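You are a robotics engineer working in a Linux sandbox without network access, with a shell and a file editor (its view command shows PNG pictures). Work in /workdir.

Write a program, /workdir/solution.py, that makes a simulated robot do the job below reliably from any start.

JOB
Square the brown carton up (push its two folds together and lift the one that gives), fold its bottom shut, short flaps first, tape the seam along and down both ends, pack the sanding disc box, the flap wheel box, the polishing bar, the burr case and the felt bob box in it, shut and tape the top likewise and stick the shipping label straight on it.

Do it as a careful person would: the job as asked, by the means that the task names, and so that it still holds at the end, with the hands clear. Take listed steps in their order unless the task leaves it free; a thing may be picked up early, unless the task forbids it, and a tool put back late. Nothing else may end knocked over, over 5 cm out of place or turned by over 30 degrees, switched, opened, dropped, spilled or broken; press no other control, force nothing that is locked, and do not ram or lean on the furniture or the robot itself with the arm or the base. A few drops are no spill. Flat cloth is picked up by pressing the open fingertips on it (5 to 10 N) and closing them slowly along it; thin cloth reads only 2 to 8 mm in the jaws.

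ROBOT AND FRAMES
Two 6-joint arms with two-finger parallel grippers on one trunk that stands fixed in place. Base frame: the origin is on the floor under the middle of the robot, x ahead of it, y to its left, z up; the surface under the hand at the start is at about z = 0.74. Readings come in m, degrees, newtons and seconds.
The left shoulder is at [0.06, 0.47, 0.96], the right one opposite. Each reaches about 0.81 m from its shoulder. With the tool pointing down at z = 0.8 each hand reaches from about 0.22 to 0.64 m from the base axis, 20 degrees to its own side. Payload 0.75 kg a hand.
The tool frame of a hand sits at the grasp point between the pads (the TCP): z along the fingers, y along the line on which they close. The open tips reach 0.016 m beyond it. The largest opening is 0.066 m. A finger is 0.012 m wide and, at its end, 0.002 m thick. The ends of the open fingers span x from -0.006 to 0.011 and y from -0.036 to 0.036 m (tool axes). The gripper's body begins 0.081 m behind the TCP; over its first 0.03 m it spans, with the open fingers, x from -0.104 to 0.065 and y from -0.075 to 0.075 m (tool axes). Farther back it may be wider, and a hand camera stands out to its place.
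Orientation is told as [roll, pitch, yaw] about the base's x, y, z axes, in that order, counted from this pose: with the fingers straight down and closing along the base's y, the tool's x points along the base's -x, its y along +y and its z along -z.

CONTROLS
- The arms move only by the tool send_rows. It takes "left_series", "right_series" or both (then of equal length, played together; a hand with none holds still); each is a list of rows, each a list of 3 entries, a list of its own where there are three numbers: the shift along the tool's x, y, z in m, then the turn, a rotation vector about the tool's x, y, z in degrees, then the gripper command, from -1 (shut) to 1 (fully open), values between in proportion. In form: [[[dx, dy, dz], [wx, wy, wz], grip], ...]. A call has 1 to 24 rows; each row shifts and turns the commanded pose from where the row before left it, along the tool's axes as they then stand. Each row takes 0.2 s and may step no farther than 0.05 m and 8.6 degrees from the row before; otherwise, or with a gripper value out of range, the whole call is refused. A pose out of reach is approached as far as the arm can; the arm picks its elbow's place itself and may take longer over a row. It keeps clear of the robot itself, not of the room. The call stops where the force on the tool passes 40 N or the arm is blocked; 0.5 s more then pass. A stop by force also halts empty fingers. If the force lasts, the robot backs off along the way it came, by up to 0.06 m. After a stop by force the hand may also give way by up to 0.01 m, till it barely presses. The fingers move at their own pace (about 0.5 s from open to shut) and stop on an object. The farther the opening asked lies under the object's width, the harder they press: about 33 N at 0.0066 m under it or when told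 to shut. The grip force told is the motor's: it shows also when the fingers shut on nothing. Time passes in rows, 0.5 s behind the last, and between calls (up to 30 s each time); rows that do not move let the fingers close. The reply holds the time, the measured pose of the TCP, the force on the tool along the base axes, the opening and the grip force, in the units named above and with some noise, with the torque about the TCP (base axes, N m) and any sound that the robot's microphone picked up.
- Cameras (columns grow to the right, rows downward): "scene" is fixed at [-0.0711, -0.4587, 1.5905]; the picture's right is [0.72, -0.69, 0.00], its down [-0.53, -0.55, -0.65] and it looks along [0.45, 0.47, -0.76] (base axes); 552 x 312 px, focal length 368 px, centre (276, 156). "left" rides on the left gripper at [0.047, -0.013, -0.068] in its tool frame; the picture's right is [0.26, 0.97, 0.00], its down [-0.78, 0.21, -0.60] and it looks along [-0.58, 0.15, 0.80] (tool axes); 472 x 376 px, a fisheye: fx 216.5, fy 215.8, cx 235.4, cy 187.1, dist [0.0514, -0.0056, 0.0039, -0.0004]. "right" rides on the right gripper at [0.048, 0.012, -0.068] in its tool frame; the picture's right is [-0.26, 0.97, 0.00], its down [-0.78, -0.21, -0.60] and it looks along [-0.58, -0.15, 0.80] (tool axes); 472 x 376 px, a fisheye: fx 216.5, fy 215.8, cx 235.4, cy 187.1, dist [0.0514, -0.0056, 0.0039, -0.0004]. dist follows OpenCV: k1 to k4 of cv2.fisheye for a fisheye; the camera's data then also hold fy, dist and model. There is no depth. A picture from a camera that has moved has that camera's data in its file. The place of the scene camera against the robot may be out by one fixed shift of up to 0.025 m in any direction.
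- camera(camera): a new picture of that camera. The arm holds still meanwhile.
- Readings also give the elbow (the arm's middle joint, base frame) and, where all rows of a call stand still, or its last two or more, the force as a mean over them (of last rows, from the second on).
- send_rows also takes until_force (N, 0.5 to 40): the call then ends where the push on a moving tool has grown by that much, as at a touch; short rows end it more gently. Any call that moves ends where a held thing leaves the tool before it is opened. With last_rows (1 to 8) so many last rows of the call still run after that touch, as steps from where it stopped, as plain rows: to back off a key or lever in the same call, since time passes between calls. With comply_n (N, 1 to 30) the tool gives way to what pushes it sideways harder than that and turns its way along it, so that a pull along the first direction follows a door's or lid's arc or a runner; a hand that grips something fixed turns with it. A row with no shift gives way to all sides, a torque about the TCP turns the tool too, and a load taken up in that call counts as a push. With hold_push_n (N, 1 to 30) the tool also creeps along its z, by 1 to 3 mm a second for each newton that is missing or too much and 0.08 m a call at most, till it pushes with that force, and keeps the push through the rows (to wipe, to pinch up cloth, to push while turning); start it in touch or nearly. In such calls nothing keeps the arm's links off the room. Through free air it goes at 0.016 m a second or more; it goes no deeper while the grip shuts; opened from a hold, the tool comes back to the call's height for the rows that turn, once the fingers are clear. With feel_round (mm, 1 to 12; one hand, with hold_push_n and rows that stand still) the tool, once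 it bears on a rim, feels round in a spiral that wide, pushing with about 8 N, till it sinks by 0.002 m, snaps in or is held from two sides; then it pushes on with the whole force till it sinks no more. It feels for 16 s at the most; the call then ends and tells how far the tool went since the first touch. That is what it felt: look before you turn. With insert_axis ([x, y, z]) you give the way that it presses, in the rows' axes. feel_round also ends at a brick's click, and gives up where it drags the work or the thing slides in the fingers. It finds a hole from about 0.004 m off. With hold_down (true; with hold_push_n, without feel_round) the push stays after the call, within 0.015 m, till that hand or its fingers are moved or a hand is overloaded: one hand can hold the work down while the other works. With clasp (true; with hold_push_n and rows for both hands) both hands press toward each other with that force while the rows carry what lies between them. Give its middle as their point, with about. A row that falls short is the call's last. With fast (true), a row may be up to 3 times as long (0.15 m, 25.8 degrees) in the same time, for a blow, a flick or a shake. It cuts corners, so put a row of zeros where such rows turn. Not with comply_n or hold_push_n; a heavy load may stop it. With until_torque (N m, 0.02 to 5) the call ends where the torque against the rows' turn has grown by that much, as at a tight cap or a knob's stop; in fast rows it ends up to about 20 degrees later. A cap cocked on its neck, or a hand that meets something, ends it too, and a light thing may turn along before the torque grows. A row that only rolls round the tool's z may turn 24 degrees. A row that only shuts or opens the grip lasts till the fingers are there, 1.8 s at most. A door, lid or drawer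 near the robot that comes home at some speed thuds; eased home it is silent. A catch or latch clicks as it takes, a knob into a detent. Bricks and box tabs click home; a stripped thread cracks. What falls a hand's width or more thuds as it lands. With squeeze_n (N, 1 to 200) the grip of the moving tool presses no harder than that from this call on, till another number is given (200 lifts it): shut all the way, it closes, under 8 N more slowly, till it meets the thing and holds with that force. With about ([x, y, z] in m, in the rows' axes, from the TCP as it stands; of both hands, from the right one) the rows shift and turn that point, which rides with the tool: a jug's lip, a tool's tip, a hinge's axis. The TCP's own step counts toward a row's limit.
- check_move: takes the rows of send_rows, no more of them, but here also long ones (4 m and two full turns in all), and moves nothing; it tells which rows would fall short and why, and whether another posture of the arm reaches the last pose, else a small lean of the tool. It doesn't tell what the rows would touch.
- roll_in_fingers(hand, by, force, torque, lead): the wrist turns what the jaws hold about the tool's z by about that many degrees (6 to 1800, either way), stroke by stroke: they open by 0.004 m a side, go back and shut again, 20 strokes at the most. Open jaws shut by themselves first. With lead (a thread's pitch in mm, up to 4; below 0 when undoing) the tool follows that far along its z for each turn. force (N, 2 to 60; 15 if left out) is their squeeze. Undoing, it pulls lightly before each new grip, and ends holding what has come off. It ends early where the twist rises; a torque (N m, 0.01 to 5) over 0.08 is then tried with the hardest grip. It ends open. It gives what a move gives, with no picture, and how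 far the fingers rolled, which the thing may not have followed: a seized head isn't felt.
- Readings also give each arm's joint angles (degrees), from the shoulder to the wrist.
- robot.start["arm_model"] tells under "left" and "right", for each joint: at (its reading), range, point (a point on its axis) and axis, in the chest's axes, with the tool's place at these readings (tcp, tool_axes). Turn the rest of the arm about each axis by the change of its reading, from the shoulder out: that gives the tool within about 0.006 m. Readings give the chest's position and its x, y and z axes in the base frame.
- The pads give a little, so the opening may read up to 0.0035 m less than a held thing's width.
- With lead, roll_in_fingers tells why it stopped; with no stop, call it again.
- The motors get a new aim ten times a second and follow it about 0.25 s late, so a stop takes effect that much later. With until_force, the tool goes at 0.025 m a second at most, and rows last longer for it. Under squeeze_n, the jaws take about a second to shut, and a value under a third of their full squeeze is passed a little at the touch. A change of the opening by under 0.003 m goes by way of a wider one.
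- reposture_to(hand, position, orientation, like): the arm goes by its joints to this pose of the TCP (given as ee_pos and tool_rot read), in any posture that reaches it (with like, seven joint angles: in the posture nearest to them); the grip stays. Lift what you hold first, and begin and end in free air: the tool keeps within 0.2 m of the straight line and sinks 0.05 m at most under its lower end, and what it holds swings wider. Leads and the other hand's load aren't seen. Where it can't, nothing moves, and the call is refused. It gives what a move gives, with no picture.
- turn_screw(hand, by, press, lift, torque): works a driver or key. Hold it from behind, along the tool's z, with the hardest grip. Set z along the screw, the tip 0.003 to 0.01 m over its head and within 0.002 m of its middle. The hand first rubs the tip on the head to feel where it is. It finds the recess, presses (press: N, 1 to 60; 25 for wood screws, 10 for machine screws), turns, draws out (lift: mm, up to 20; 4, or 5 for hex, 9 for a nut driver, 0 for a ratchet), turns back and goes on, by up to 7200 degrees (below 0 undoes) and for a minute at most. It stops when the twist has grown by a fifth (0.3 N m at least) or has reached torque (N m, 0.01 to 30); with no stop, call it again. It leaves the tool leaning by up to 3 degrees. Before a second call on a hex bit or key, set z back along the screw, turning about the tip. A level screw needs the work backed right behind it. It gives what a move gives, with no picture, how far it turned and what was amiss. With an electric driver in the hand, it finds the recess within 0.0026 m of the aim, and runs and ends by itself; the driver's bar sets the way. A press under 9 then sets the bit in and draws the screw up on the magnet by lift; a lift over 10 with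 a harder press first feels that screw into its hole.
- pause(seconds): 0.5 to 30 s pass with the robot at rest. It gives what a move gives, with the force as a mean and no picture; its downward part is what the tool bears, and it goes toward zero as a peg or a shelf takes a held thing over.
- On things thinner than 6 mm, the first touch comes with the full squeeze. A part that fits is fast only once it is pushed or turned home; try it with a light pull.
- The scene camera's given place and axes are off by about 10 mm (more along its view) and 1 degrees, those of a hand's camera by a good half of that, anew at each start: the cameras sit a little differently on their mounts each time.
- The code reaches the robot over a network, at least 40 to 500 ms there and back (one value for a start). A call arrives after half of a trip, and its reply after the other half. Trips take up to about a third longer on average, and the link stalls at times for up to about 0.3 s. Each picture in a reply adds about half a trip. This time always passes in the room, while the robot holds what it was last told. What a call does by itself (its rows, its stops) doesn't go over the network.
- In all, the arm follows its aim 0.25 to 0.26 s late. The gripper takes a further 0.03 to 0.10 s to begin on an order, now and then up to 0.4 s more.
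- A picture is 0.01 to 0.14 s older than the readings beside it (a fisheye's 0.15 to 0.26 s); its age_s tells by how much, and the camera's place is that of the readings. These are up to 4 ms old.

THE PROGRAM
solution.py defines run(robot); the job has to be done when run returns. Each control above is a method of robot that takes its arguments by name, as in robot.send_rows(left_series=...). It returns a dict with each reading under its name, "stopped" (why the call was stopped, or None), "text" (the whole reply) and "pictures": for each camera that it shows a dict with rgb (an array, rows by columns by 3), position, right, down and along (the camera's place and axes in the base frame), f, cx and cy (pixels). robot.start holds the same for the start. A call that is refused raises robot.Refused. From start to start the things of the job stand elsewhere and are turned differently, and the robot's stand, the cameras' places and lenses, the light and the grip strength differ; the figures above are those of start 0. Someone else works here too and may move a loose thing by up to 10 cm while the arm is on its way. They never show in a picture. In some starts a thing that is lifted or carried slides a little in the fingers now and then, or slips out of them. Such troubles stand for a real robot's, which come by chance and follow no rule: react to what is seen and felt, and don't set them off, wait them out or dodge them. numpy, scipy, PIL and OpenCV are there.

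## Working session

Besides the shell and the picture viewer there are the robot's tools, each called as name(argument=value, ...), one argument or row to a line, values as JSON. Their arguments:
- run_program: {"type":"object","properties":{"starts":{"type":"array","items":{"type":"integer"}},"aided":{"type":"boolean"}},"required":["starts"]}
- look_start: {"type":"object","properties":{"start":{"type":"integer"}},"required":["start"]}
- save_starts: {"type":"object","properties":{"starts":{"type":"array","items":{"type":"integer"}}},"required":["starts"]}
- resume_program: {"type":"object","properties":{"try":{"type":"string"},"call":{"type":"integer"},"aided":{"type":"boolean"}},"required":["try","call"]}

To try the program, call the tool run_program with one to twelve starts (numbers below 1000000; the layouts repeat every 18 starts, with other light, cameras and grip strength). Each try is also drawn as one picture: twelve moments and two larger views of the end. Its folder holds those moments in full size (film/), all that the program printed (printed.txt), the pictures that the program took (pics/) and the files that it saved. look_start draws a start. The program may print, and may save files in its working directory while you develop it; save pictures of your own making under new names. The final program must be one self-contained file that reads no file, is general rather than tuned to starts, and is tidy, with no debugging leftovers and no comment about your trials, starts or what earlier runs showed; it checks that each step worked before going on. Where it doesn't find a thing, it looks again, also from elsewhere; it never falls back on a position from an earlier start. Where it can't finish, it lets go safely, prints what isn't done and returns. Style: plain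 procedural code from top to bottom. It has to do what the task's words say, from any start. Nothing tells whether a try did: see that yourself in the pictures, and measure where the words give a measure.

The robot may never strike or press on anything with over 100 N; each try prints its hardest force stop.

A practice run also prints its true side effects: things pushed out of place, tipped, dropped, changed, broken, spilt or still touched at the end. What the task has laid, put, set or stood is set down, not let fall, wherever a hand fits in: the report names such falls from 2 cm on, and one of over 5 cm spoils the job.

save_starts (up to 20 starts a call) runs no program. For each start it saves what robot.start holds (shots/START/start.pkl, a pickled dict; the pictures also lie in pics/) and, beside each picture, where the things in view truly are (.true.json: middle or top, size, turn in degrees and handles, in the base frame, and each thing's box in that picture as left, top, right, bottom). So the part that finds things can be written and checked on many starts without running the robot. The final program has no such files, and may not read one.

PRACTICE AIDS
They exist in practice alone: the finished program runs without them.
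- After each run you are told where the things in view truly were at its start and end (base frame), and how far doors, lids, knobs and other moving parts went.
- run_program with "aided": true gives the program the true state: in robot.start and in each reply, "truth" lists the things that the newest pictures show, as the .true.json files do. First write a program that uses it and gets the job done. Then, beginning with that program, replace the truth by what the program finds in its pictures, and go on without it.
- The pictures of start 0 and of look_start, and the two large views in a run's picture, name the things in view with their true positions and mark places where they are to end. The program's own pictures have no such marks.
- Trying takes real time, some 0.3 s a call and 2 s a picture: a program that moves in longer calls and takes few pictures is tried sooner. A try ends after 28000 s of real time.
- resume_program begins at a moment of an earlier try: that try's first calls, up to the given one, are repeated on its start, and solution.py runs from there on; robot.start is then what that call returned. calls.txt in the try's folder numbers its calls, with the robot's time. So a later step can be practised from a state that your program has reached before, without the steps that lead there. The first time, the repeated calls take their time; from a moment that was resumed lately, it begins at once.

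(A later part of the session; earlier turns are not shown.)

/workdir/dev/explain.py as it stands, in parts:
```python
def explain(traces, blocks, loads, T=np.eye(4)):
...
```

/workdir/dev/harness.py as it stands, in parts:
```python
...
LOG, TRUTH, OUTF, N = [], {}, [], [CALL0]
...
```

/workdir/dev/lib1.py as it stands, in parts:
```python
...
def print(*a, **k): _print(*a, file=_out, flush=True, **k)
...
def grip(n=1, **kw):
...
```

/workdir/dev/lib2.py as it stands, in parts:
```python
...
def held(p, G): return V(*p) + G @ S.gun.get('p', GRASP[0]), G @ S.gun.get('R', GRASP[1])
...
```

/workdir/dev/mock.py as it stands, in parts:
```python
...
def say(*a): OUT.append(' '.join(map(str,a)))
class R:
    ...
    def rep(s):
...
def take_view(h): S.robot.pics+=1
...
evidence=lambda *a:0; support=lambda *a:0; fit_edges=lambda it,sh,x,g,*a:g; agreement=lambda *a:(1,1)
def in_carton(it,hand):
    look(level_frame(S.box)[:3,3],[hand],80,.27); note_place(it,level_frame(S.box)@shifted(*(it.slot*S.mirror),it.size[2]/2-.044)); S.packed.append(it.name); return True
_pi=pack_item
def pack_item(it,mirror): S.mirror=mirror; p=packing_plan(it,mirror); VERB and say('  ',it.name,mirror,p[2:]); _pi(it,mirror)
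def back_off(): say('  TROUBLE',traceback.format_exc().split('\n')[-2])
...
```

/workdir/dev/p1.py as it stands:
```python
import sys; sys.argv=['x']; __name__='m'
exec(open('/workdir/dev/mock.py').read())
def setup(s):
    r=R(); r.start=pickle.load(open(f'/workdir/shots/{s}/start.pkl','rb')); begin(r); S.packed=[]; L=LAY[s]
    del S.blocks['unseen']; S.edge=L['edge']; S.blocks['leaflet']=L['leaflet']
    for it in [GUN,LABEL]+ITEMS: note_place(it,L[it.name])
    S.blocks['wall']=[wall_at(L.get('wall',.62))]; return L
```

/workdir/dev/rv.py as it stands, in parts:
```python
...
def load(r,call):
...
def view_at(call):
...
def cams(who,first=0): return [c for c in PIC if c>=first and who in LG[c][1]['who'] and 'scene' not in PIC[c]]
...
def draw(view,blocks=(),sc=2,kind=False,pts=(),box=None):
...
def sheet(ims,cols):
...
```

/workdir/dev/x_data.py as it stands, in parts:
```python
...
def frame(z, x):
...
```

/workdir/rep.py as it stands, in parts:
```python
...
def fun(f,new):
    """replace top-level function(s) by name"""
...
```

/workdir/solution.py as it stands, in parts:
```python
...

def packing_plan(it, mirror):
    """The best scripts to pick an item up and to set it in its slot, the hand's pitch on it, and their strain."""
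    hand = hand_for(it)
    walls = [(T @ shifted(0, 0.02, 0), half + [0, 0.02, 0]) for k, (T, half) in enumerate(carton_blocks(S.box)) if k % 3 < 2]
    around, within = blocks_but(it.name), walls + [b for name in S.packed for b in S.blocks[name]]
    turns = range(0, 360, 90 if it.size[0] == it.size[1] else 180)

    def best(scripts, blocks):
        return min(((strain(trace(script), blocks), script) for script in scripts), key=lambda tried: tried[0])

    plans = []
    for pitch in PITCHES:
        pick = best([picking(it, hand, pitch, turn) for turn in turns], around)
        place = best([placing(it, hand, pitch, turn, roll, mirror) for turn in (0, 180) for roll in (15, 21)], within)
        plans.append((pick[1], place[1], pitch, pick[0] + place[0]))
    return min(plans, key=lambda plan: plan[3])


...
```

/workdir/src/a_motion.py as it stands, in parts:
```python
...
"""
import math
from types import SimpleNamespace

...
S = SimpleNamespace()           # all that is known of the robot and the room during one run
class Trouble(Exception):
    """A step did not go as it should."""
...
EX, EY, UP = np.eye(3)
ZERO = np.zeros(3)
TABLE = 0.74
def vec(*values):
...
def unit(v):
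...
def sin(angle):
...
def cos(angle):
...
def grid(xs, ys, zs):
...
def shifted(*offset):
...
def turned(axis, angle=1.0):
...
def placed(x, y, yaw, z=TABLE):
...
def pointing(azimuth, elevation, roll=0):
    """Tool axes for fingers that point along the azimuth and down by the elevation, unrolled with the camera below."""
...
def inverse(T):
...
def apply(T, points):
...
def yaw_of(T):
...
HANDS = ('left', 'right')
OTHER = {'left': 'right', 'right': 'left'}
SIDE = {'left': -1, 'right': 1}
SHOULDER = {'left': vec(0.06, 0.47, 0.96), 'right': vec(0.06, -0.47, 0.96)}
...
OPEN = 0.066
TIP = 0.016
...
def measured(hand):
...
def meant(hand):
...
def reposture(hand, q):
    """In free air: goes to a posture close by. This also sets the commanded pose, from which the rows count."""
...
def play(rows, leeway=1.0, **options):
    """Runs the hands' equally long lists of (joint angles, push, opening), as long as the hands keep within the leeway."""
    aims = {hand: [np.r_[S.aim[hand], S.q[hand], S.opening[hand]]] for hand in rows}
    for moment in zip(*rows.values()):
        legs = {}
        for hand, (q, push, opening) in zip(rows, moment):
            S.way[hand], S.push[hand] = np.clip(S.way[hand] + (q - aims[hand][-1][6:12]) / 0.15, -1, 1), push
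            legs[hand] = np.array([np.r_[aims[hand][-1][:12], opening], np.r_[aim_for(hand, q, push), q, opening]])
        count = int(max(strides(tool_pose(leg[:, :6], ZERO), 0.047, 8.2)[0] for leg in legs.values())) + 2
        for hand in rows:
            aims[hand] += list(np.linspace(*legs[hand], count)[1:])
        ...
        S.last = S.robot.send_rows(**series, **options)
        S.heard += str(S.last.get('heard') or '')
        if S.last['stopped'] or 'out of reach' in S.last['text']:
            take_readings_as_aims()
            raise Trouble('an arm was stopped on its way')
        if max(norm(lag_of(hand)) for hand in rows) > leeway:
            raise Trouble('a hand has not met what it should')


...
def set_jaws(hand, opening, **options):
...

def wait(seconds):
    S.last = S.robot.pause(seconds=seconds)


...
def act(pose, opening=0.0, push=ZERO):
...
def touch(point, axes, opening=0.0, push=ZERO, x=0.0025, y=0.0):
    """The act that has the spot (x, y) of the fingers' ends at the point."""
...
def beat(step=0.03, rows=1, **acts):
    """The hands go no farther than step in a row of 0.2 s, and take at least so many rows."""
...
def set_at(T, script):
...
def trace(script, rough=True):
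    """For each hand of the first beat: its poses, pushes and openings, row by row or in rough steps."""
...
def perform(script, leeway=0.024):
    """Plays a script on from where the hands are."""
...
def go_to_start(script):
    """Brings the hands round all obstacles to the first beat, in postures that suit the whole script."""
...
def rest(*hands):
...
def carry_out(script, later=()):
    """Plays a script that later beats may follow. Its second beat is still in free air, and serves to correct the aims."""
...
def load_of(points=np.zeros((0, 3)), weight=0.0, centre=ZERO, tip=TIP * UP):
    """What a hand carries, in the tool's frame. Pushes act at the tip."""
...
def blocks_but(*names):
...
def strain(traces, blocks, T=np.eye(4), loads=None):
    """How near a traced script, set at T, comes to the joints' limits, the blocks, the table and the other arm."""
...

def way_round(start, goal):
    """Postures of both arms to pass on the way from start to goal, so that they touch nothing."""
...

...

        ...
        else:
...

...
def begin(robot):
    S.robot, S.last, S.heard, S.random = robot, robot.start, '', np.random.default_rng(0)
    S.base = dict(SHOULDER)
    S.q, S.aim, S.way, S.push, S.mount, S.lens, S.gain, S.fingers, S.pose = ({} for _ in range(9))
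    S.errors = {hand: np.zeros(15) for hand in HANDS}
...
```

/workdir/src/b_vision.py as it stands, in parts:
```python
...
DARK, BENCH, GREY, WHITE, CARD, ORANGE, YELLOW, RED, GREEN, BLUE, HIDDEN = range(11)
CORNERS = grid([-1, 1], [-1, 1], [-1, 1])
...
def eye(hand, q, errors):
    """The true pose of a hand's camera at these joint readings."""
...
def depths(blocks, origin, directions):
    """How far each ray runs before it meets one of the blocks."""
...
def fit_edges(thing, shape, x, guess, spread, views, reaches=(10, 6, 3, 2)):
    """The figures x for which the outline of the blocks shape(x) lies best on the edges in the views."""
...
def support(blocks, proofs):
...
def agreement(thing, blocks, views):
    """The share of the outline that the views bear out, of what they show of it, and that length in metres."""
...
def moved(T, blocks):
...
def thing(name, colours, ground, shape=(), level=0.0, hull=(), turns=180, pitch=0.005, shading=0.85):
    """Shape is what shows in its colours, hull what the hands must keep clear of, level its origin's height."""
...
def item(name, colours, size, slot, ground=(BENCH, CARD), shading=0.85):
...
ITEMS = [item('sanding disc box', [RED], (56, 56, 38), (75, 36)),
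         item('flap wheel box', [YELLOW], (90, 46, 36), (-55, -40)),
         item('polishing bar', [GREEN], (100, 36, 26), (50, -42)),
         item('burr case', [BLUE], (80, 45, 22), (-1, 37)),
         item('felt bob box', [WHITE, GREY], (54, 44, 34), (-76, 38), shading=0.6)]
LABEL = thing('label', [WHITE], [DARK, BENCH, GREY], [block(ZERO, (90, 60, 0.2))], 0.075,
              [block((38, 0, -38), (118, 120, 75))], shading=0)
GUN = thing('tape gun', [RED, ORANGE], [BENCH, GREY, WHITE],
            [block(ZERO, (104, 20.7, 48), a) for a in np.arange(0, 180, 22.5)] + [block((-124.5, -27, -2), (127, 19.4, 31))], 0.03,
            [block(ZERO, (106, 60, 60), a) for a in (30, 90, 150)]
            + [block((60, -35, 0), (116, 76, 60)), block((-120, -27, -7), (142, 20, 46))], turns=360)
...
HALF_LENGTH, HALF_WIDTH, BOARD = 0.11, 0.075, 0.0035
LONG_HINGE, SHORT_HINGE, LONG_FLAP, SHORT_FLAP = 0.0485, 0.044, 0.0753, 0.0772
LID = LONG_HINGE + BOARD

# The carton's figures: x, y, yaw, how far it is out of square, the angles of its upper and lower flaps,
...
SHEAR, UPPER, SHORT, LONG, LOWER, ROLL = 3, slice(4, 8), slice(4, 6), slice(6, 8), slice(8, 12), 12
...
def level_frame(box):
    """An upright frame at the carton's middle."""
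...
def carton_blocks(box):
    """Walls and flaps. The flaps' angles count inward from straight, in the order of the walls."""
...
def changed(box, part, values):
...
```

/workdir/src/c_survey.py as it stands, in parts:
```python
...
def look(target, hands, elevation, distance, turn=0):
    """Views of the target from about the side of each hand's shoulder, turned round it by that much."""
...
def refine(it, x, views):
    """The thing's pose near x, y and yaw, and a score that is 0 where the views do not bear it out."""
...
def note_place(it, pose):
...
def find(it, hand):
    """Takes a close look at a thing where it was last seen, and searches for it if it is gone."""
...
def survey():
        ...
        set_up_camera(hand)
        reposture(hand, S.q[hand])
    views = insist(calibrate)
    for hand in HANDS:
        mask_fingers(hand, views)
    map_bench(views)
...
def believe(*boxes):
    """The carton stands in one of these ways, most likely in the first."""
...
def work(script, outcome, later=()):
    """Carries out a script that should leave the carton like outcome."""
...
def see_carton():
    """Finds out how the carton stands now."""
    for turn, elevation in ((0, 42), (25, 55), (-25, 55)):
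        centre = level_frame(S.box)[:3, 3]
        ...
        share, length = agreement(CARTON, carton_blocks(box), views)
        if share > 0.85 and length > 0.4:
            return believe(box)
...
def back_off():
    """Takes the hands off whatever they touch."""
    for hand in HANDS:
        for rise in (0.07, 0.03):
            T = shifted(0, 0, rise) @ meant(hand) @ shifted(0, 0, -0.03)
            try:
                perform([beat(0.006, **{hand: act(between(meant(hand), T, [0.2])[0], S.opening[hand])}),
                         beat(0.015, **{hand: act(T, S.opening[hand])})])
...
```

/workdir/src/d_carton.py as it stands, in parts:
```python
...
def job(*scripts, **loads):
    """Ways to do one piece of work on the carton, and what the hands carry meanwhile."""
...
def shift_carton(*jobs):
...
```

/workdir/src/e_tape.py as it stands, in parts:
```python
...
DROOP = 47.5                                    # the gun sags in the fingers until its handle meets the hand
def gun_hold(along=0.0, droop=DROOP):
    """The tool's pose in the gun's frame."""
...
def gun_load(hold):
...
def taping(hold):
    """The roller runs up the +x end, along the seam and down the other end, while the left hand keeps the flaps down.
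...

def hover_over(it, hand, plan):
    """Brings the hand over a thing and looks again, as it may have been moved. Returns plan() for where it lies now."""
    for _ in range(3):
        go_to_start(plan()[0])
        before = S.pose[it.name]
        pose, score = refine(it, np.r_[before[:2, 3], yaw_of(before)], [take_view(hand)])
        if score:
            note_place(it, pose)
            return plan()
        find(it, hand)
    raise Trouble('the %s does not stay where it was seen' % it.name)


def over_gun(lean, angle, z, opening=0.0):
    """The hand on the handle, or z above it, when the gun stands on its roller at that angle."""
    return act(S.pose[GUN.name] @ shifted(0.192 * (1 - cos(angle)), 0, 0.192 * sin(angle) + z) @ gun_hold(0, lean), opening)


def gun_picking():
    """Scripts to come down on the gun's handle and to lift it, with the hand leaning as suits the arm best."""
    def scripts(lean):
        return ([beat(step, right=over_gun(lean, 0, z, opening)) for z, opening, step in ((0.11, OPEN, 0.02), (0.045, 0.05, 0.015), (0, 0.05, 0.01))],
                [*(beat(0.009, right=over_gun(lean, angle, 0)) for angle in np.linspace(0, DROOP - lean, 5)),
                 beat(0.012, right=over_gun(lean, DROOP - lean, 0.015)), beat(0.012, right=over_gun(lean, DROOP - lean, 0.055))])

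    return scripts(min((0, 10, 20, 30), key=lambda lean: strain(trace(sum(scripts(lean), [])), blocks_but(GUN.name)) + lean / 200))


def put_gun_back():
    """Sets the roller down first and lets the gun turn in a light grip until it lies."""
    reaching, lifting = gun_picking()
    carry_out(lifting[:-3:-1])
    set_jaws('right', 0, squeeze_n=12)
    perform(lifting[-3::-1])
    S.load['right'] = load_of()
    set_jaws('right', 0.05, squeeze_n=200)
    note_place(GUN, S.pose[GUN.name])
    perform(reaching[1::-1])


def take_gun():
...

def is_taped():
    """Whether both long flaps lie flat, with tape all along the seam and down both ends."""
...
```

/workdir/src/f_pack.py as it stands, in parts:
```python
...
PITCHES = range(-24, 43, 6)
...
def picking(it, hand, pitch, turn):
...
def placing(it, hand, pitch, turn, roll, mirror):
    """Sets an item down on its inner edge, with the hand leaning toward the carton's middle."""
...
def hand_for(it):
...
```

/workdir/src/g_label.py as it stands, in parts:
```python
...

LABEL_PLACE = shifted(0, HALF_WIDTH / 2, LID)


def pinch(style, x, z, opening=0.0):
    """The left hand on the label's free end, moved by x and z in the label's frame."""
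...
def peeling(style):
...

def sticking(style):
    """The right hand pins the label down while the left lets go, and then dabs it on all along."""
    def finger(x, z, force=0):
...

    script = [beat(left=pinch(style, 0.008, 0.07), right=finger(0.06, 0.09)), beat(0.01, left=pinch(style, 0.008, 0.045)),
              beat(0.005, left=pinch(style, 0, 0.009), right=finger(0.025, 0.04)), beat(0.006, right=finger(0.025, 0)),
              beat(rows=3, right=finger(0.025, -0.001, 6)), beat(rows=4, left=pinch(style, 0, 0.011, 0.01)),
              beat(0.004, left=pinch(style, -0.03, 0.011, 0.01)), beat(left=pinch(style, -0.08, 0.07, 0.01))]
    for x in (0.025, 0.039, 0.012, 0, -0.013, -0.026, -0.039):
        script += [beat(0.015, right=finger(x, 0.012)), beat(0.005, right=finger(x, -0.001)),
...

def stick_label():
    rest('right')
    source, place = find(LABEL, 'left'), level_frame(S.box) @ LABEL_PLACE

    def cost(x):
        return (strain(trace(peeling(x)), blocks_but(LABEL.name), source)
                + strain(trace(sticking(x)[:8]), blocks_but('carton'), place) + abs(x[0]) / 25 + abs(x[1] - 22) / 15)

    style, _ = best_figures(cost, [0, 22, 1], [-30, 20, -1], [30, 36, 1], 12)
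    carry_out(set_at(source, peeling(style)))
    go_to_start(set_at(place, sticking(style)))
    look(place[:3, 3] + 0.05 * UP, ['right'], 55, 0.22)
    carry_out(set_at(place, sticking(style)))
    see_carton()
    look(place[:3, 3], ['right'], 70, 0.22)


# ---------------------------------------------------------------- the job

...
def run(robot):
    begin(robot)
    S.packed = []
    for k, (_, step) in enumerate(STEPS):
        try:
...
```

```bash
cd /workdir && python - <<'E'
exec(open('/workdir/dev/p1.py').read())
for s in range(18):
    L=setup(s); believe(vec(max(.36,S.edge+.06),0,-90,0,0,0,-42,-42,90,90,90,90,0))
    for it in ITEMS:
        hand=hand_for(it); turns=range(0,360,90 if it.size[0]==it.size[1] else 180); res=[]
        for p in PITCHES:
            c,t=min((strain(trace(picking(it,hand,p,t)),blocks_but(it.name)),t) for t in turns); res.append((c,p,t))
        if sum(c<3 for c,_,_ in res)<4:
            c,p,t=min(res); m=explain(trace(picking(it,hand,p,t)),blocks_but(it.name),{})
            print(s,it.name[:4],' '.join('%.0f'%c for c,_,_ in res),'|',p,t,' '.join('%s=%.2f'%(n,v) for v,n in m[:3]))
        del S.blocks[it.name]
# placing feasibility per pitch
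L=setup(0)
for x,y,yaw in [(.36,0,-90),(.42,.06,-80),(.34,0,-70)]:
  believe(vec(x,y,yaw,0,0,0,-42,-42,90,90,90,90,0)); print(x,y,yaw)
  walls = [(T @ shifted(0, 0.02, 0), half + [0, 0.02, 0]) for k, (T, half) in enumerate(carton_blocks(S.box)) if k % 3 < 2]
  for it in ITEMS:
    print(' ',it.name[:4],' | '.join(''.join('%d'%min(9,min(strain(trace(placing(it,hand_for(it),p,t,r,mir)),walls) for t in (0,180) for r in (15,21))) for p in PITCHES) for mir in CORNERS[::2,:2]))
E
```

```text
2 sand 70 81 98 115 128 107 90 74 59 27 16 17 | 36 90 l.label@2/3=-0.53 l.q2(62)@2/3=0.70 l.straight@0/3=2.16
5 sand 11 14 18 21 25 29 33 31 30 28 27 26 | -24 90 l.robot@2/3=-0.05 l.flap w@2/3=2.52 l.q3(132)@2/3=2.72
5 poli 28 23 18 17 17 16 17 17 20 24 29 34 | 6 0 l.robot@2/3=-0.61 l.q3(148)@2/3=1.33 l.straight@2/3=1.54
5 felt 31 31 30 30 30 30 30 30 31 31 30 31 | -12 0 r.robot@2/3=-1.88 r.q3(158)@2/3=0.53 r.robot@2/3=0.63
7 poli 72 65 54 59 61 59 54 53 56 64 68 74 | 18 0 l.q2(76)@2/3=-2.05 l.q3(7)@0/3=-1.19 l.q5(96)@0/3=1.11
10 poli 34 30 27 25 44 1 19 28 32 36 39 44 | 6 180 l.carton@0/3=0.30 l.q2(64)@2/3=0.36 l.q3(40)@2/3=1.51
16 burr 0 0 1 13 18 24 26 17 18 18 18 18 | -24 180 r.robot@2/3=1.47 r.q3(137)@2/3=2.32 r.jump@1/3=2.83
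0.36 0 -90
  sand 999999999999 | 919999999999 | 199999999992 | 119999999992
  flap 100299999199 | 119999999199 | 910199999999 | 999999999999
  poli 911129999999 | 999929999999 | 311199999139 | 312999999129
  burr 999991012999 | 999910012999 | 999991012999 | 999910012999
  felt 999999999999 | 929999999999 | 199999999999 | 119999999999
0.42 0.06 -80
  sand 999999999999 | 219999999999 | 129999999992 | 119999999992
  flap 100199999199 | 111999999199 | 310199999999 | 999299999999
  poli 411129999999 | 999129999999 | 311139999199 | 311999999129
  burr 999999999999 | 999999992999 | 999999999999 | 999999992999
  felt 999999999999 | 999999999999 | 999999999999 | 999999999999
0.34 0 -70
  sand 999999999999 | 999999999999 | 129999999992 | 929999999999
  flap 211399999199 | 211999999199 | 991199999999 | 999199999999
  poli 991129999999 | 999129999999 | 312299999139 | 311999999129
  burr 999991012999 | 999910012999 | 999991012999 | 999910012999
  felt 999999999999 | 119999999999 | 129999999999 | 119999999999
```

```bash
cd /workdir && cat rep.py && cat > src/f_pack.py <<'E'


# ---------------------------------------------------------------- packing

def grasp_of(it, crosswise, pitch, along):
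    """A way to hold an item: its size as it lies in the fingers, and the tool's pose in its frame."""
    size = it.size[[1, 0, 2]] if crosswise else it.size
    pads = shifted(along, 0, size[2] / 2 - min(0.009, size[2] - 0.016))
    return SimpleNamespace(turn=90 * crosswise, size=size, pads=pads,
                           hold=pads @ pointing(0, 90 - pitch) @ shifted(-0.0025, 0, -0.007))


def picking(it, hand, grasp, turn, roll):
    """Comes down on an item. Under a rolled hand, the item tips to the fingers as they shut."""
    T = S.pose[it.name] @ turned(UP, grasp.turn + turn) @ grasp.pads @ turned(EX, roll) @ inverse(grasp.pads) @ grasp.hold
    wide = min(OPEN, grasp.size[1] + 0.018)
    T = shifted(0, 0, max(0, TABLE + 0.002 - apply(T, grid([0.0025], [-wide / 2, wide / 2], [TIP]))[:, 2].min())) @ T
    back = unit(S.pose[it.name][:3, :3] @ turned(UP, grasp.turn + turn)[:3, :3] @ -grasp.hold[:3, 2] - T[:3, 2])
    return [beat(step, **{hand: act(shifted(back * way) @ T, opening)})
            for way, opening, step in ((0.08, OPEN, 0.03), (0.04, wide, 0.012), (0, wide, 0.008))]


def placing(slot, hand, grasp, turn, roll, tilt):
    """Sets an item down on its inner edge, with the hand leaning toward the carton's middle."""
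    carton, edge = level_frame(S.box), grasp.size / 2 * [np.sign(tilt), -np.sign(slot[1]), -1]
    T = (carton @ shifted(slot + edge) @ turned(EX, np.sign(slot[1]) * roll) @ turned(EY, tilt) @ shifted(-edge)
         @ turned(UP, turn) @ grasp.hold)
    inward, loose = carton[:3, :3] @ (slot * [-0.1, -0.15, 0]), grasp.size[1] + 0.007
    ways = [(inward + 0.19 * UP, 0, 0), (inward + 0.055 * UP, 0, 0.018), (0.04 * UP, 0, 0.007), (ZERO, 0, 0.005),
            (inward + 0.03 * UP, loose, 0.005), (inward + 0.17 * UP, loose, 0.025)]
    return [beat(step, **{hand: act(shifted(way) @ T, opening)}) for way, opening, step in ways]


def hand_for(it):
    return 'left' if S.pose[it.name][1, 3] > 0 else 'right'


def slot_of(it, mirror):
    return np.r_[it.slot * mirror, FLOOR + it.size[2] / 2]


def easiest(script_of, choices, awkwardness, blocks):
    """Of the scripts for all choices of figures, the one with the least strain and awkwardness, and that sum."""
    least, best = np.inf, None
    for figures in sorted(itertools.product(*choices), key=lambda figures: np.abs(figures) @ awkwardness):
        cost = np.abs(figures) @ awkwardness
        if cost < least:
            script = script_of(*figures)
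            cost += strain(trace(script), blocks)
            if cost < least:
                least, best = cost, script
    return least, best


def packing_plan(it, slot):
    """The best grasp on an item, with scripts to pick it up and to set it in its slot."""
    hand, around = hand_for(it), blocks_but(it.name)
    walls = [(T @ shifted(0, 0.02, 0), half + [0, 0.02, 0]) for k, (T, half) in enumerate(carton_blocks(S.box)) if k % 3 < 2]
    within = walls + [b for name in S.packed for b in S.blocks[name]]
    plan = SimpleNamespace(cost=np.inf)
    for along, crosswise, pitch in itertools.product((0, -0.011, 0.011), range(1 + (it.size[0] < 0.058)), range(-32, 41, 8)):
        grasp = grasp_of(it, crosswise, pitch, along)
        cost, pick = easiest(partial(picking, it, hand, grasp), [(0, 180), (0, -9, 9, -18, 18)], [0, 0.1], around)
        cost += 30 * abs(along) + 30 * grasp.size[1]
        if cost < plan.cost:
            more, place = easiest(partial(placing, slot, hand, grasp), [(0, 180), (15, 21), (0, -12, 12)], [0, 0.02, 0.06], within)
            if cost + more < plan.cost:
                plan = SimpleNamespace(cost=cost + more, grasp=grasp, reaching=pick, placing=place)
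    return plan


def in_carton(it, hand, slot):
    """Looks into the carton, and notes the item as packed if it lies there."""
    carton = level_frame(S.box)
    view, = look(apply(carton, slot * [0.5, 0.5, 0]), [hand], 80, 0.27)
    others = [kind for kind in range(HIDDEN) if kind not in (*it.colours, DARK, WHITE)]
    origin, directions, votes = evidence(thing(it.name, it.colours, others), view, carton[:3, 3], 0.15, 8000)
    walls = [b for k, b in enumerate(carton_blocks(S.box)) if k % 3 < 2]
    free = depths(walls, origin, directions) > (TABLE + 0.045 - origin[2]) / directions[:, 2]
    proofs = [(origin, directions[free], votes[free])]
    x, lack = best_figures(lambda y: -support(moved(carton @ placed(*y, slot[2]), it.shape), proofs),
                           slot * [1, 1, 0], [-0.095, -0.06, -90], [0.095, 0.06, 90], 25)
    if lack > -25:
        return False
    note_place(it, carton @ placed(*x, slot[2]))
    S.packed.append(it.name)
    return True


def pack_item(it, slot):
    hand = hand_for(it)
    rest(OTHER[hand])
    if it.name not in S.blocks:
        see_carton()
        if in_carton(it, hand, slot):
            return
        find(it, hand)
        return pack_item(it, slot)
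    plan = hover_over(it, hand, lambda: packing_plan(it, slot))
    carry_out(plan.reaching)
    lifting = [beat(0.008, **{hand: act(shifted(0, 0, z) @ meant(hand))}) for z in (0, 0.02, 0.07)]
    grip(hand, it, plan.grasp.size[1], 20)
    take_up(hand, it, load_of(apply(inverse(plan.grasp.hold), CORNERS * plan.grasp.size / 2), 1))
    try:
        perform(lifting[1:])
        carry_out(plan.placing[:4])
    except Trouble:
        back_off()
        if S.load[hand].weight:
            carry_out(lifting[::-1])
            let_go(hand, OPEN)
            note_place(it, S.pose[it.name])
        raise
    let_go(hand, plan.grasp.size[1] + 0.007)
    perform(plan.placing[4:])
    if not in_carton(it, hand, slot):
        raise Trouble('the %s is not in the carton' % it.name)


def reaching_in():
    """Stands for the packing when a place for the carton is chosen: each hand upright over its middle."""
    return [job([beat(**{hand: touch(vec(0, 0, z), pointing(90 + 90 * SIDE[hand], 90))}) for z in (-0.03, 0.15)]) for hand in HANDS]


def pack():
    mirror = min(CORNERS[::2, :2], key=lambda signs: sum(packing_plan(it, slot_of(it, signs)).cost for it in ITEMS))
    for it in ITEMS:
        insist(pack_item, it, slot_of(it, mirror), tries=5)
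        see_carton()
    for it in ITEMS:
        del S.blocks[it.name]
E
python - <<'E'
from rep import *
rep('src/a_motion.py','import math\nfrom types','import itertools\nimport math\nfrom functools import partial\nfrom types',
"        S.heard += str(S.last.get('heard') or '')\n","",
"""            raise Trouble('an arm was stopped on its way')
""","""            raise Trouble('an arm was stopped on its way')
        if any(has_lost_load(hand) for hand in rows):
            raise Trouble('a thing has slipped out of the fingers')
""",
"S.robot, S.last, S.heard, S.random = robot, robot.start, '', np","S.robot, S.last, S.random = robot, robot.start, np",
"def wait(seconds):",'''def grip(hand, it, width, force):
    if abs(set_jaws(hand, 0, squeeze_n=force) - width) > 0.006:
        let_go(hand, min(OPEN, width + 0.025))
        raise Trouble('the fingers have missed the %s' % it.name)


def take_up(hand, it, load):
    S.load[hand] = load
    del S.blocks[it.name]


def let_go(hand, opening):
    S.load[hand] = load_of()
    set_jaws(hand, opening, squeeze_n=200)


def has_lost_load(hand):
    return S.load[hand].weight > 0 and S.last[hand + '_grip_width'] < 0.01


def wait(seconds):''')
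rep('src/b_vision.py','LID = LONG_HINGE + BOARD\n','LID, FLOOR = LONG_HINGE + BOARD, 0.001 - SHORT_HINGE\n')
rep('src/c_survey.py','''        reposture(hand, S.q[hand])


def insist''','''        reposture(hand, S.q[hand])


def insist''','''    """Takes the hands off whatever they touch."""
    for hand in HANDS:
''','''    """Takes the hands off whatever they touch."""
    wait(1.5)
    for hand in HANDS:
        if has_lost_load(hand):
            let_go(hand, 0)
''',
"for turn, elevation in ((0, 42), (25, 55), (-25, 55)):","for turn, elevation, enough in ((0, 42, 0.85), (25, 55, 0.8), (-25, 55, 0.75), (10, 65, 0.7)):",
"share > 0.85 and length > 0.4","share > enough and length > 0.4")
fun('src/e_tape.py','''def gun_hold(along=0.0, droop=DROOP, sunk=0.0):
    """The tool's pose in the gun's frame."""
    spot = vec(along - 0.087, -0.0275, sunk - 0.006) - vec(0.0045, 0.0015, 0.005) * droop / DROOP
    return shifted(spot) @ pointing(0, 90 - droop, 180)
''')
s=open('src/e_tape.py').read()
a=s.index('def hover_over'); b=s.index('def is_taped')
s=s[:a]+'''def hover_over(it, hand, plan):
    """Brings the hand over a thing and looks again, as it may have been moved. Returns plan() for where it lies now."""
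    for _ in range(3):
        go_to_start(plan().reaching)
        before = S.pose[it.name]
        pose, score = refine(it, np.r_[before[:2, 3], yaw_of(before)], [take_view(hand)])
        if score:
            note_place(it, pose)
            return plan()
        find(it, hand)
    raise Trouble('the %s does not stay where it was seen' % it.name)


def gun_plan(place):
    """Scripts to come down on the gun's handle and to lift it, with the hand leaning as suits the arm best.

    The gun first rises on its roller, and so turns in the fingers until it has sagged all the way.
    """
    def over(lean, step, angle, z, opening=0.0):
        pose = place @ shifted(0.192 * (1 - cos(angle)), 0, 0.192 * sin(angle) + z) @ gun_hold(0, lean)
        return beat(step, right=act(pose, opening))

    def script(lean):
        return [over(lean, 0.02, 0, 0.11, OPEN), over(lean, 0.015, 0, 0.045, 0.05), over(lean, 0.01, 0, 0, 0.05),
                *(over(lean, 0.009, angle, 0) for angle in np.linspace(0, DROOP - lean, 5)),
                *(over(lean, 0.012, DROOP - lean, z) for z in (0.015, 0.055))]

    _, best = easiest(script, [(0, 10, 20, 30)], [0.005], blocks_but(GUN.name))
    return SimpleNamespace(reaching=best[:3], lifting=best[3:])


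def put_gun_back():
    """Sets the roller down first and lets the gun turn in a light grip until it lies."""
    if not S.load['right'].weight:
        take_gun()
    plan = gun_plan(S.gun_home)
    carry_out(plan.lifting[:-3:-1])
    set_jaws('right', 0, squeeze_n=12)
    perform(plan.lifting[-3::-1])
    let_go('right', 0.05)
    note_place(GUN, S.gun_home)
    perform(plan.reaching[1::-1])


def take_gun():
    find(GUN, 'right')
    plan = hover_over(GUN, 'right', lambda: gun_plan(S.pose[GUN.name]))
    carry_out(plan.reaching, plan.lifting)
    grip('right', GUN, 0.02, 16)
    if S.gun_home is None:
        S.gun_home = S.pose[GUN.name]
    take_up('right', GUN, load_of(weight=2))
    perform(plan.lifting[:4])
    S.load['right'] = gun_load(gun_hold())
    perform(plan.lifting[4:])
    set_jaws('right', 0, squeeze_n=200)


def see_gun_hold():
    """Shows the gun to the left camera, and returns how it sits in the hand."""
    def shape(x):
        return moved(measured('right') @ inverse(gun_hold(*x)), GUN.shape)

    x = guess = vec(0, DROOP, 0)
    rest('left')
    go_to_start([beat(right=act(shifted(0.42, -0.12, 1.2) @ pointing(5, DROOP, 180)))])
    roll = shape(x)[0][0][:3, 3]
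    views = look(roll, ['left'], 10, 0.22)
    proofs = [evidence(GUN, views[0], roll, 0.15)]
    x, _ = best_figures(lambda y: -support(shape(y), proofs), x, [-0.02, 0, -0.02], [0.02, 90, 0.02], 12)
    x = fit_edges(GUN, shape, x, guess, vec(0.003, 3, 0.003), views, (5, 3, 2))
    if (np.abs(x - guess) > [0.012, 8, 0.006]).any() or agreement(GUN, shape(x), views)[0] < 0.7:
        raise Trouble('the tape gun does not sit in the hand as it should')
    return gun_hold(*x)


def ready_gun():
    if S.load['right'].weight:
        put_gun_back()
    take_gun()
    return see_gun_hold()


def lay_tape():
    shift_carton(job(taping(gun_hold()), right=gun_load(gun_hold())))
    try:
        work(set_at(level_frame(S.box), taping(insist(ready_gun, tries=4))), changed(S.box, UPPER, 90))
    except Trouble:
        back_off()
    rest('left')
    if GUN.name not in S.blocks:
        insist(put_gun_back)


'''+s[b:]
open('src/e_tape.py','w').write(s)
fun('src/g_label.py','''def stick_label():
    rest('right')
    source, place = find(LABEL, 'left'), level_frame(S.box) @ LABEL_PLACE

    def cost(x):
        return (strain(trace(peeling(x)), blocks_but(LABEL.name), source)
                + strain(trace(sticking(x)[:8]), blocks_but('carton'), place) + abs(x[0]) / 25 + abs(x[1] - 22) / 15)

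    style, _ = best_figures(cost, [0, 22, 1], [-30, 20, -1], [30, 36, 1], 12)
    carry_out(set_at(source, peeling(style)))
    go_to_start(set_at(place, sticking(style)))
    views = look(place[:3, 3] + 0.06 * UP, ['right'], 62, 0.2)
    slip = label_near(measured('left') @ inverse(pinch(style, 0, 0).pose), views, 25)
    carry_out(set_at(place, sticking(style, slip)))
    rest('left')
    if abs(yaw_of(label_near(place, look(place[:3, 3], ['right'], 70, 0.22), 0))) > 5:
        print('The label is not quite straight.')
''')
rep('src/g_label.py','def stick_label():','''def label_near(T, views, sag):
    """Where the label is in the frame T, give or take how far its free end may sag."""
    def shape(x):
        return moved(T @ placed(*x[:3], 0) @ shifted(-0.032, 0, 0) @ turned(EY, x[3]) @ shifted(0.032, 0, 0), LABEL.shape)

    proofs = [evidence(LOOSE_LABEL, view, T[:3, 3], 0.09, 2500) for view in views]
    x, _ = best_figures(lambda y: -support(shape(y), proofs), np.zeros(4), [-0.03, -0.03, -40, 0], [0.03, 0.03, 40, sag], 20)
    x = fit_edges(LOOSE_LABEL, shape, x, x, vec(0.005, 0.005, 5, sag / 4), views, (5, 3, 2))
    share, length = agreement(LOOSE_LABEL, shape(x), views)
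    if share < 0.7 or length < 0.1:
        raise Trouble('the label is not where it should be')
    return placed(*x[:3], 0)


def stick_label():''',
"LABEL_PLACE = shifted(0, HALF_WIDTH / 2, LID)\n","LABEL_PLACE = shifted(0, HALF_WIDTH / 2, LID)\nLOOSE_LABEL = thing('label', [WHITE, GREY], [BENCH, CARD, ORANGE], shading=0.3)\n",
"def sticking(style):","def sticking(style, slip=np.eye(4)):",
"""    script = [beat(left=pinch(style, 0.008, 0.07), right=finger(0.06, 0.09)), beat(0.01, left=pinch(style, 0.008, 0.045)),
              beat(0.005, left=pinch(style, 0, 0.009), right=finger(0.025, 0.04)), beat(0.006, right=finger(0.025, 0)),
              beat(rows=3, right=finger(0.025, -0.001, 6)), beat(rows=4, left=pinch(style, 0, 0.011, 0.01)),
              beat(0.004, left=pinch(style, -0.03, 0.011, 0.01)), beat(left=pinch(style, -0.08, 0.07, 0.01))]
""","""    def held(x, z, opening=0.0):
        return act(shifted(x, 0, z) @ inverse(slip) @ pinch(style, 0, 0).pose, opening)

    script = [beat(left=held(0.008, 0.07), right=finger(0.06, 0.09)), beat(0.01, left=held(0.008, 0.045)),
              beat(0.005, left=held(0, 0.009), right=finger(0.025, 0.04)), beat(0.006, right=finger(0.025, 0)),
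              beat(rows=3, right=finger(0.025, -0.001, 6)), beat(rows=4, left=held(0, 0.011, 0.01)),
              beat(0.004, left=held(-0.03, 0.011, 0.01)), beat(left=held(-0.08, 0.07, 0.01))]
""","    S.packed = []\n","")
rep('src/a_motion.py',"    S.base = dict(SHOULDER)\n","    S.base, S.packed, S.gun_home = dict(SHOULDER), [], None\n")
# move easiest to motion file
s=open('src/f_pack.py').read(); a=s.index('def easiest'); b=s.index('def packing_plan'); f=s[a:b]; open('src/f_pack.py','w').write(s[:a]+s[b:])
rep('src/a_motion.py','def way_round(',f+'def way_round(')
rep('dev/mock.py',"def in_carton(it,hand):\n    look(level_frame(S.box)[:3,3],[hand],80,.27); note_place(it,level_frame(S.box)@shifted(*(it.slot*S.mirror),it.size[2]/2-.044))","label_near=lambda *a:np.eye(4); is_taped=lambda:True\ndef in_carton(it,hand,slot):\n    look(level_frame(S.box)[:3,3],[hand],80,.27); note_place(it,level_frame(S.box)@shifted(slot))",
"def pack_item(it,mirror): S.mirror=mirror; p=packing_plan(it,mirror); VERB and say('  ',it.name,mirror,p[2:]); _pi(it,mirror)","def pack_item(it,slot): p=packing_plan(it,slot); (VERB or p.cost>5) and say('  ',it.name,slot,round(p.cost,1)); _pi(it,slot)\ngrip=lambda hand,it,w,f: set_jaws(hand,0); has_lost_load=lambda h:False")
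E
cat > dev/v2.py <<'E'
_bf=best_figures
def best_figures(*a):
    r=_bf(*a); print('   ',r[0],round(r[1])); return r
ims=[]
for it,c0,c in zip(ITEMS,(279,298,318,337,355),(295,315,334,352,372)):
    load('52_0',c0); v=view_at(c); look=lambda *a:[v]
    for jt in ITEMS[ITEMS.index(it):][:1]+ITEMS[-1:]*(it is not ITEMS[-1]):
        print(jt.name,in_carton(jt,v.hand,slot_of(jt,vec(1,-1))),(S.pose[jt.name][:3,3]-TRUTH[jt.name]['centre'])*1000)
    ims.append(draw(v,S.blocks[it.name],1))
load('52_0',506); cs=sorted(cams('stick_label')); print(cs)
v=view_at(cs[1]); style=[0,22,1]
for r in (1,-1):
    T=measured('left') @ inverse(pinch([0,22,r], 0, 0).pose)
    if T[2,2]>0: L=label_near(T,[v],25); print(L[:3,3],yaw_of(L),yaw_of(T@L)); ims.append(draw(v,moved(T@L,LABEL.shape),1))
v=view_at(cs[-1]); T=level_frame(S.box)@LABEL_PLACE; L=label_near(T,[v],0); print(L[:3,3],yaw_of(L),yaw_of(T@L))
sheet(ims,3)
E
python dev/rv.py dev/v2.py
```

```text
def rep(f,*pairs):
    p='/workdir/src/%s.py'%f if '/' not in f else f; s=open(p).read()
    for a,b in zip(pairs[::2],pairs[1::2]):
        assert s.count(a)==1,(s.count(a),a); s=s.replace(a,b)
    open(p,'w').write(s)
def fun(f,new):
    """replace top-level function(s) by name"""
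    import re
    p='/workdir/src/%s.py'%f; s=open(p).read(); last=None
    for part in re.split(r'\n\n\n(?=def )',new.strip('\n')):
        name=re.match(r'def (\w+)',part).group(1); m=re.search(r'^def %s\(.*?(?=\n\n\n|\n?\Z)'%name,s,re.S|re.M)
        if m: s=s[:m.start()]+part+s[m.end():]; last=m.start()+len(part)
        else:
            last=len(s.rstrip('\n')) if last is None else last; s=s[:last]+'\n\n\n'+part+s[last:]; last+=3+len(part)
    open(p,'w').write(s)
    [ 0.074 -0.033  1.521] -367
sanding disc box True [-5.433  0.421  2.   ]
    [ 0.095 -0.059 16.703] 172
felt bob box False [-6.358 -0.077  0.   ]
    [-0.055  0.035  0.362] -553
flap wheel box True [-4.267  1.205  2.   ]
    [ 0.095 -0.06  23.441] 170
felt bob box False [-6.358 -0.077  0.   ]
    [0.053 0.04  0.066] -216
polishing bar True [-4.733 -4.054  2.   ]
    [ 0.074  0.06  36.234] 72
felt bob box False [-6.358 -0.077  0.   ]
    [-0.001 -0.037  0.404] -268
burr case True [-5.33  3.13  2.  ]
    [ 0.059  0.043 -0.272] 76
felt bob box False [-6.358 -0.077  0.   ]
    [-0.075 -0.034  0.945] -259
felt bob box True [-3.766  2.765  2.   ]
[509, 519, 531, 532, 534, 535, 537, 538, 540]Traceback (most recent call last):
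  File "<stdin>", line 48, in <module>
  File "/workdir/rep.py", line 9, in fun
    p='/workdir/src/%s.py'%f; s=open(p).read(); last=None
                                ~~~~^^^
FileNotFoundError: [Errno 2] No such file or directory: '/workdir/src/src/e_tape.py.py'
Traceback (most recent call last):
  File "/workdir/dev/rv.py", line 29, in <module>
    for a in _A: exec(open(a).read() if a.endswith('.py') else a)
                 ~~~~^^^^^^^^^^^^^^^^^^^^^^^^^^^^^^^^^^^^^^^^^^^^
  File "<string>", line 14, in <module>
NameError: name 'label_near' is not defined
```

```bash
cd /workdir && ls -t /tmp/bash_jobs.*/ | head -3; d=$(ls -td /tmp/bash_jobs.*/* | sed -n 2p); ls $d
```

```text
dbef76cb8e94
b.py
c.sh
crop.py
dev
dry.py
g.sh
last.sh
mk.py
mont.py
o.sh
pics
rep.py
runs
s.sh
shots
solution.py
src
src_v0
start0
view
```

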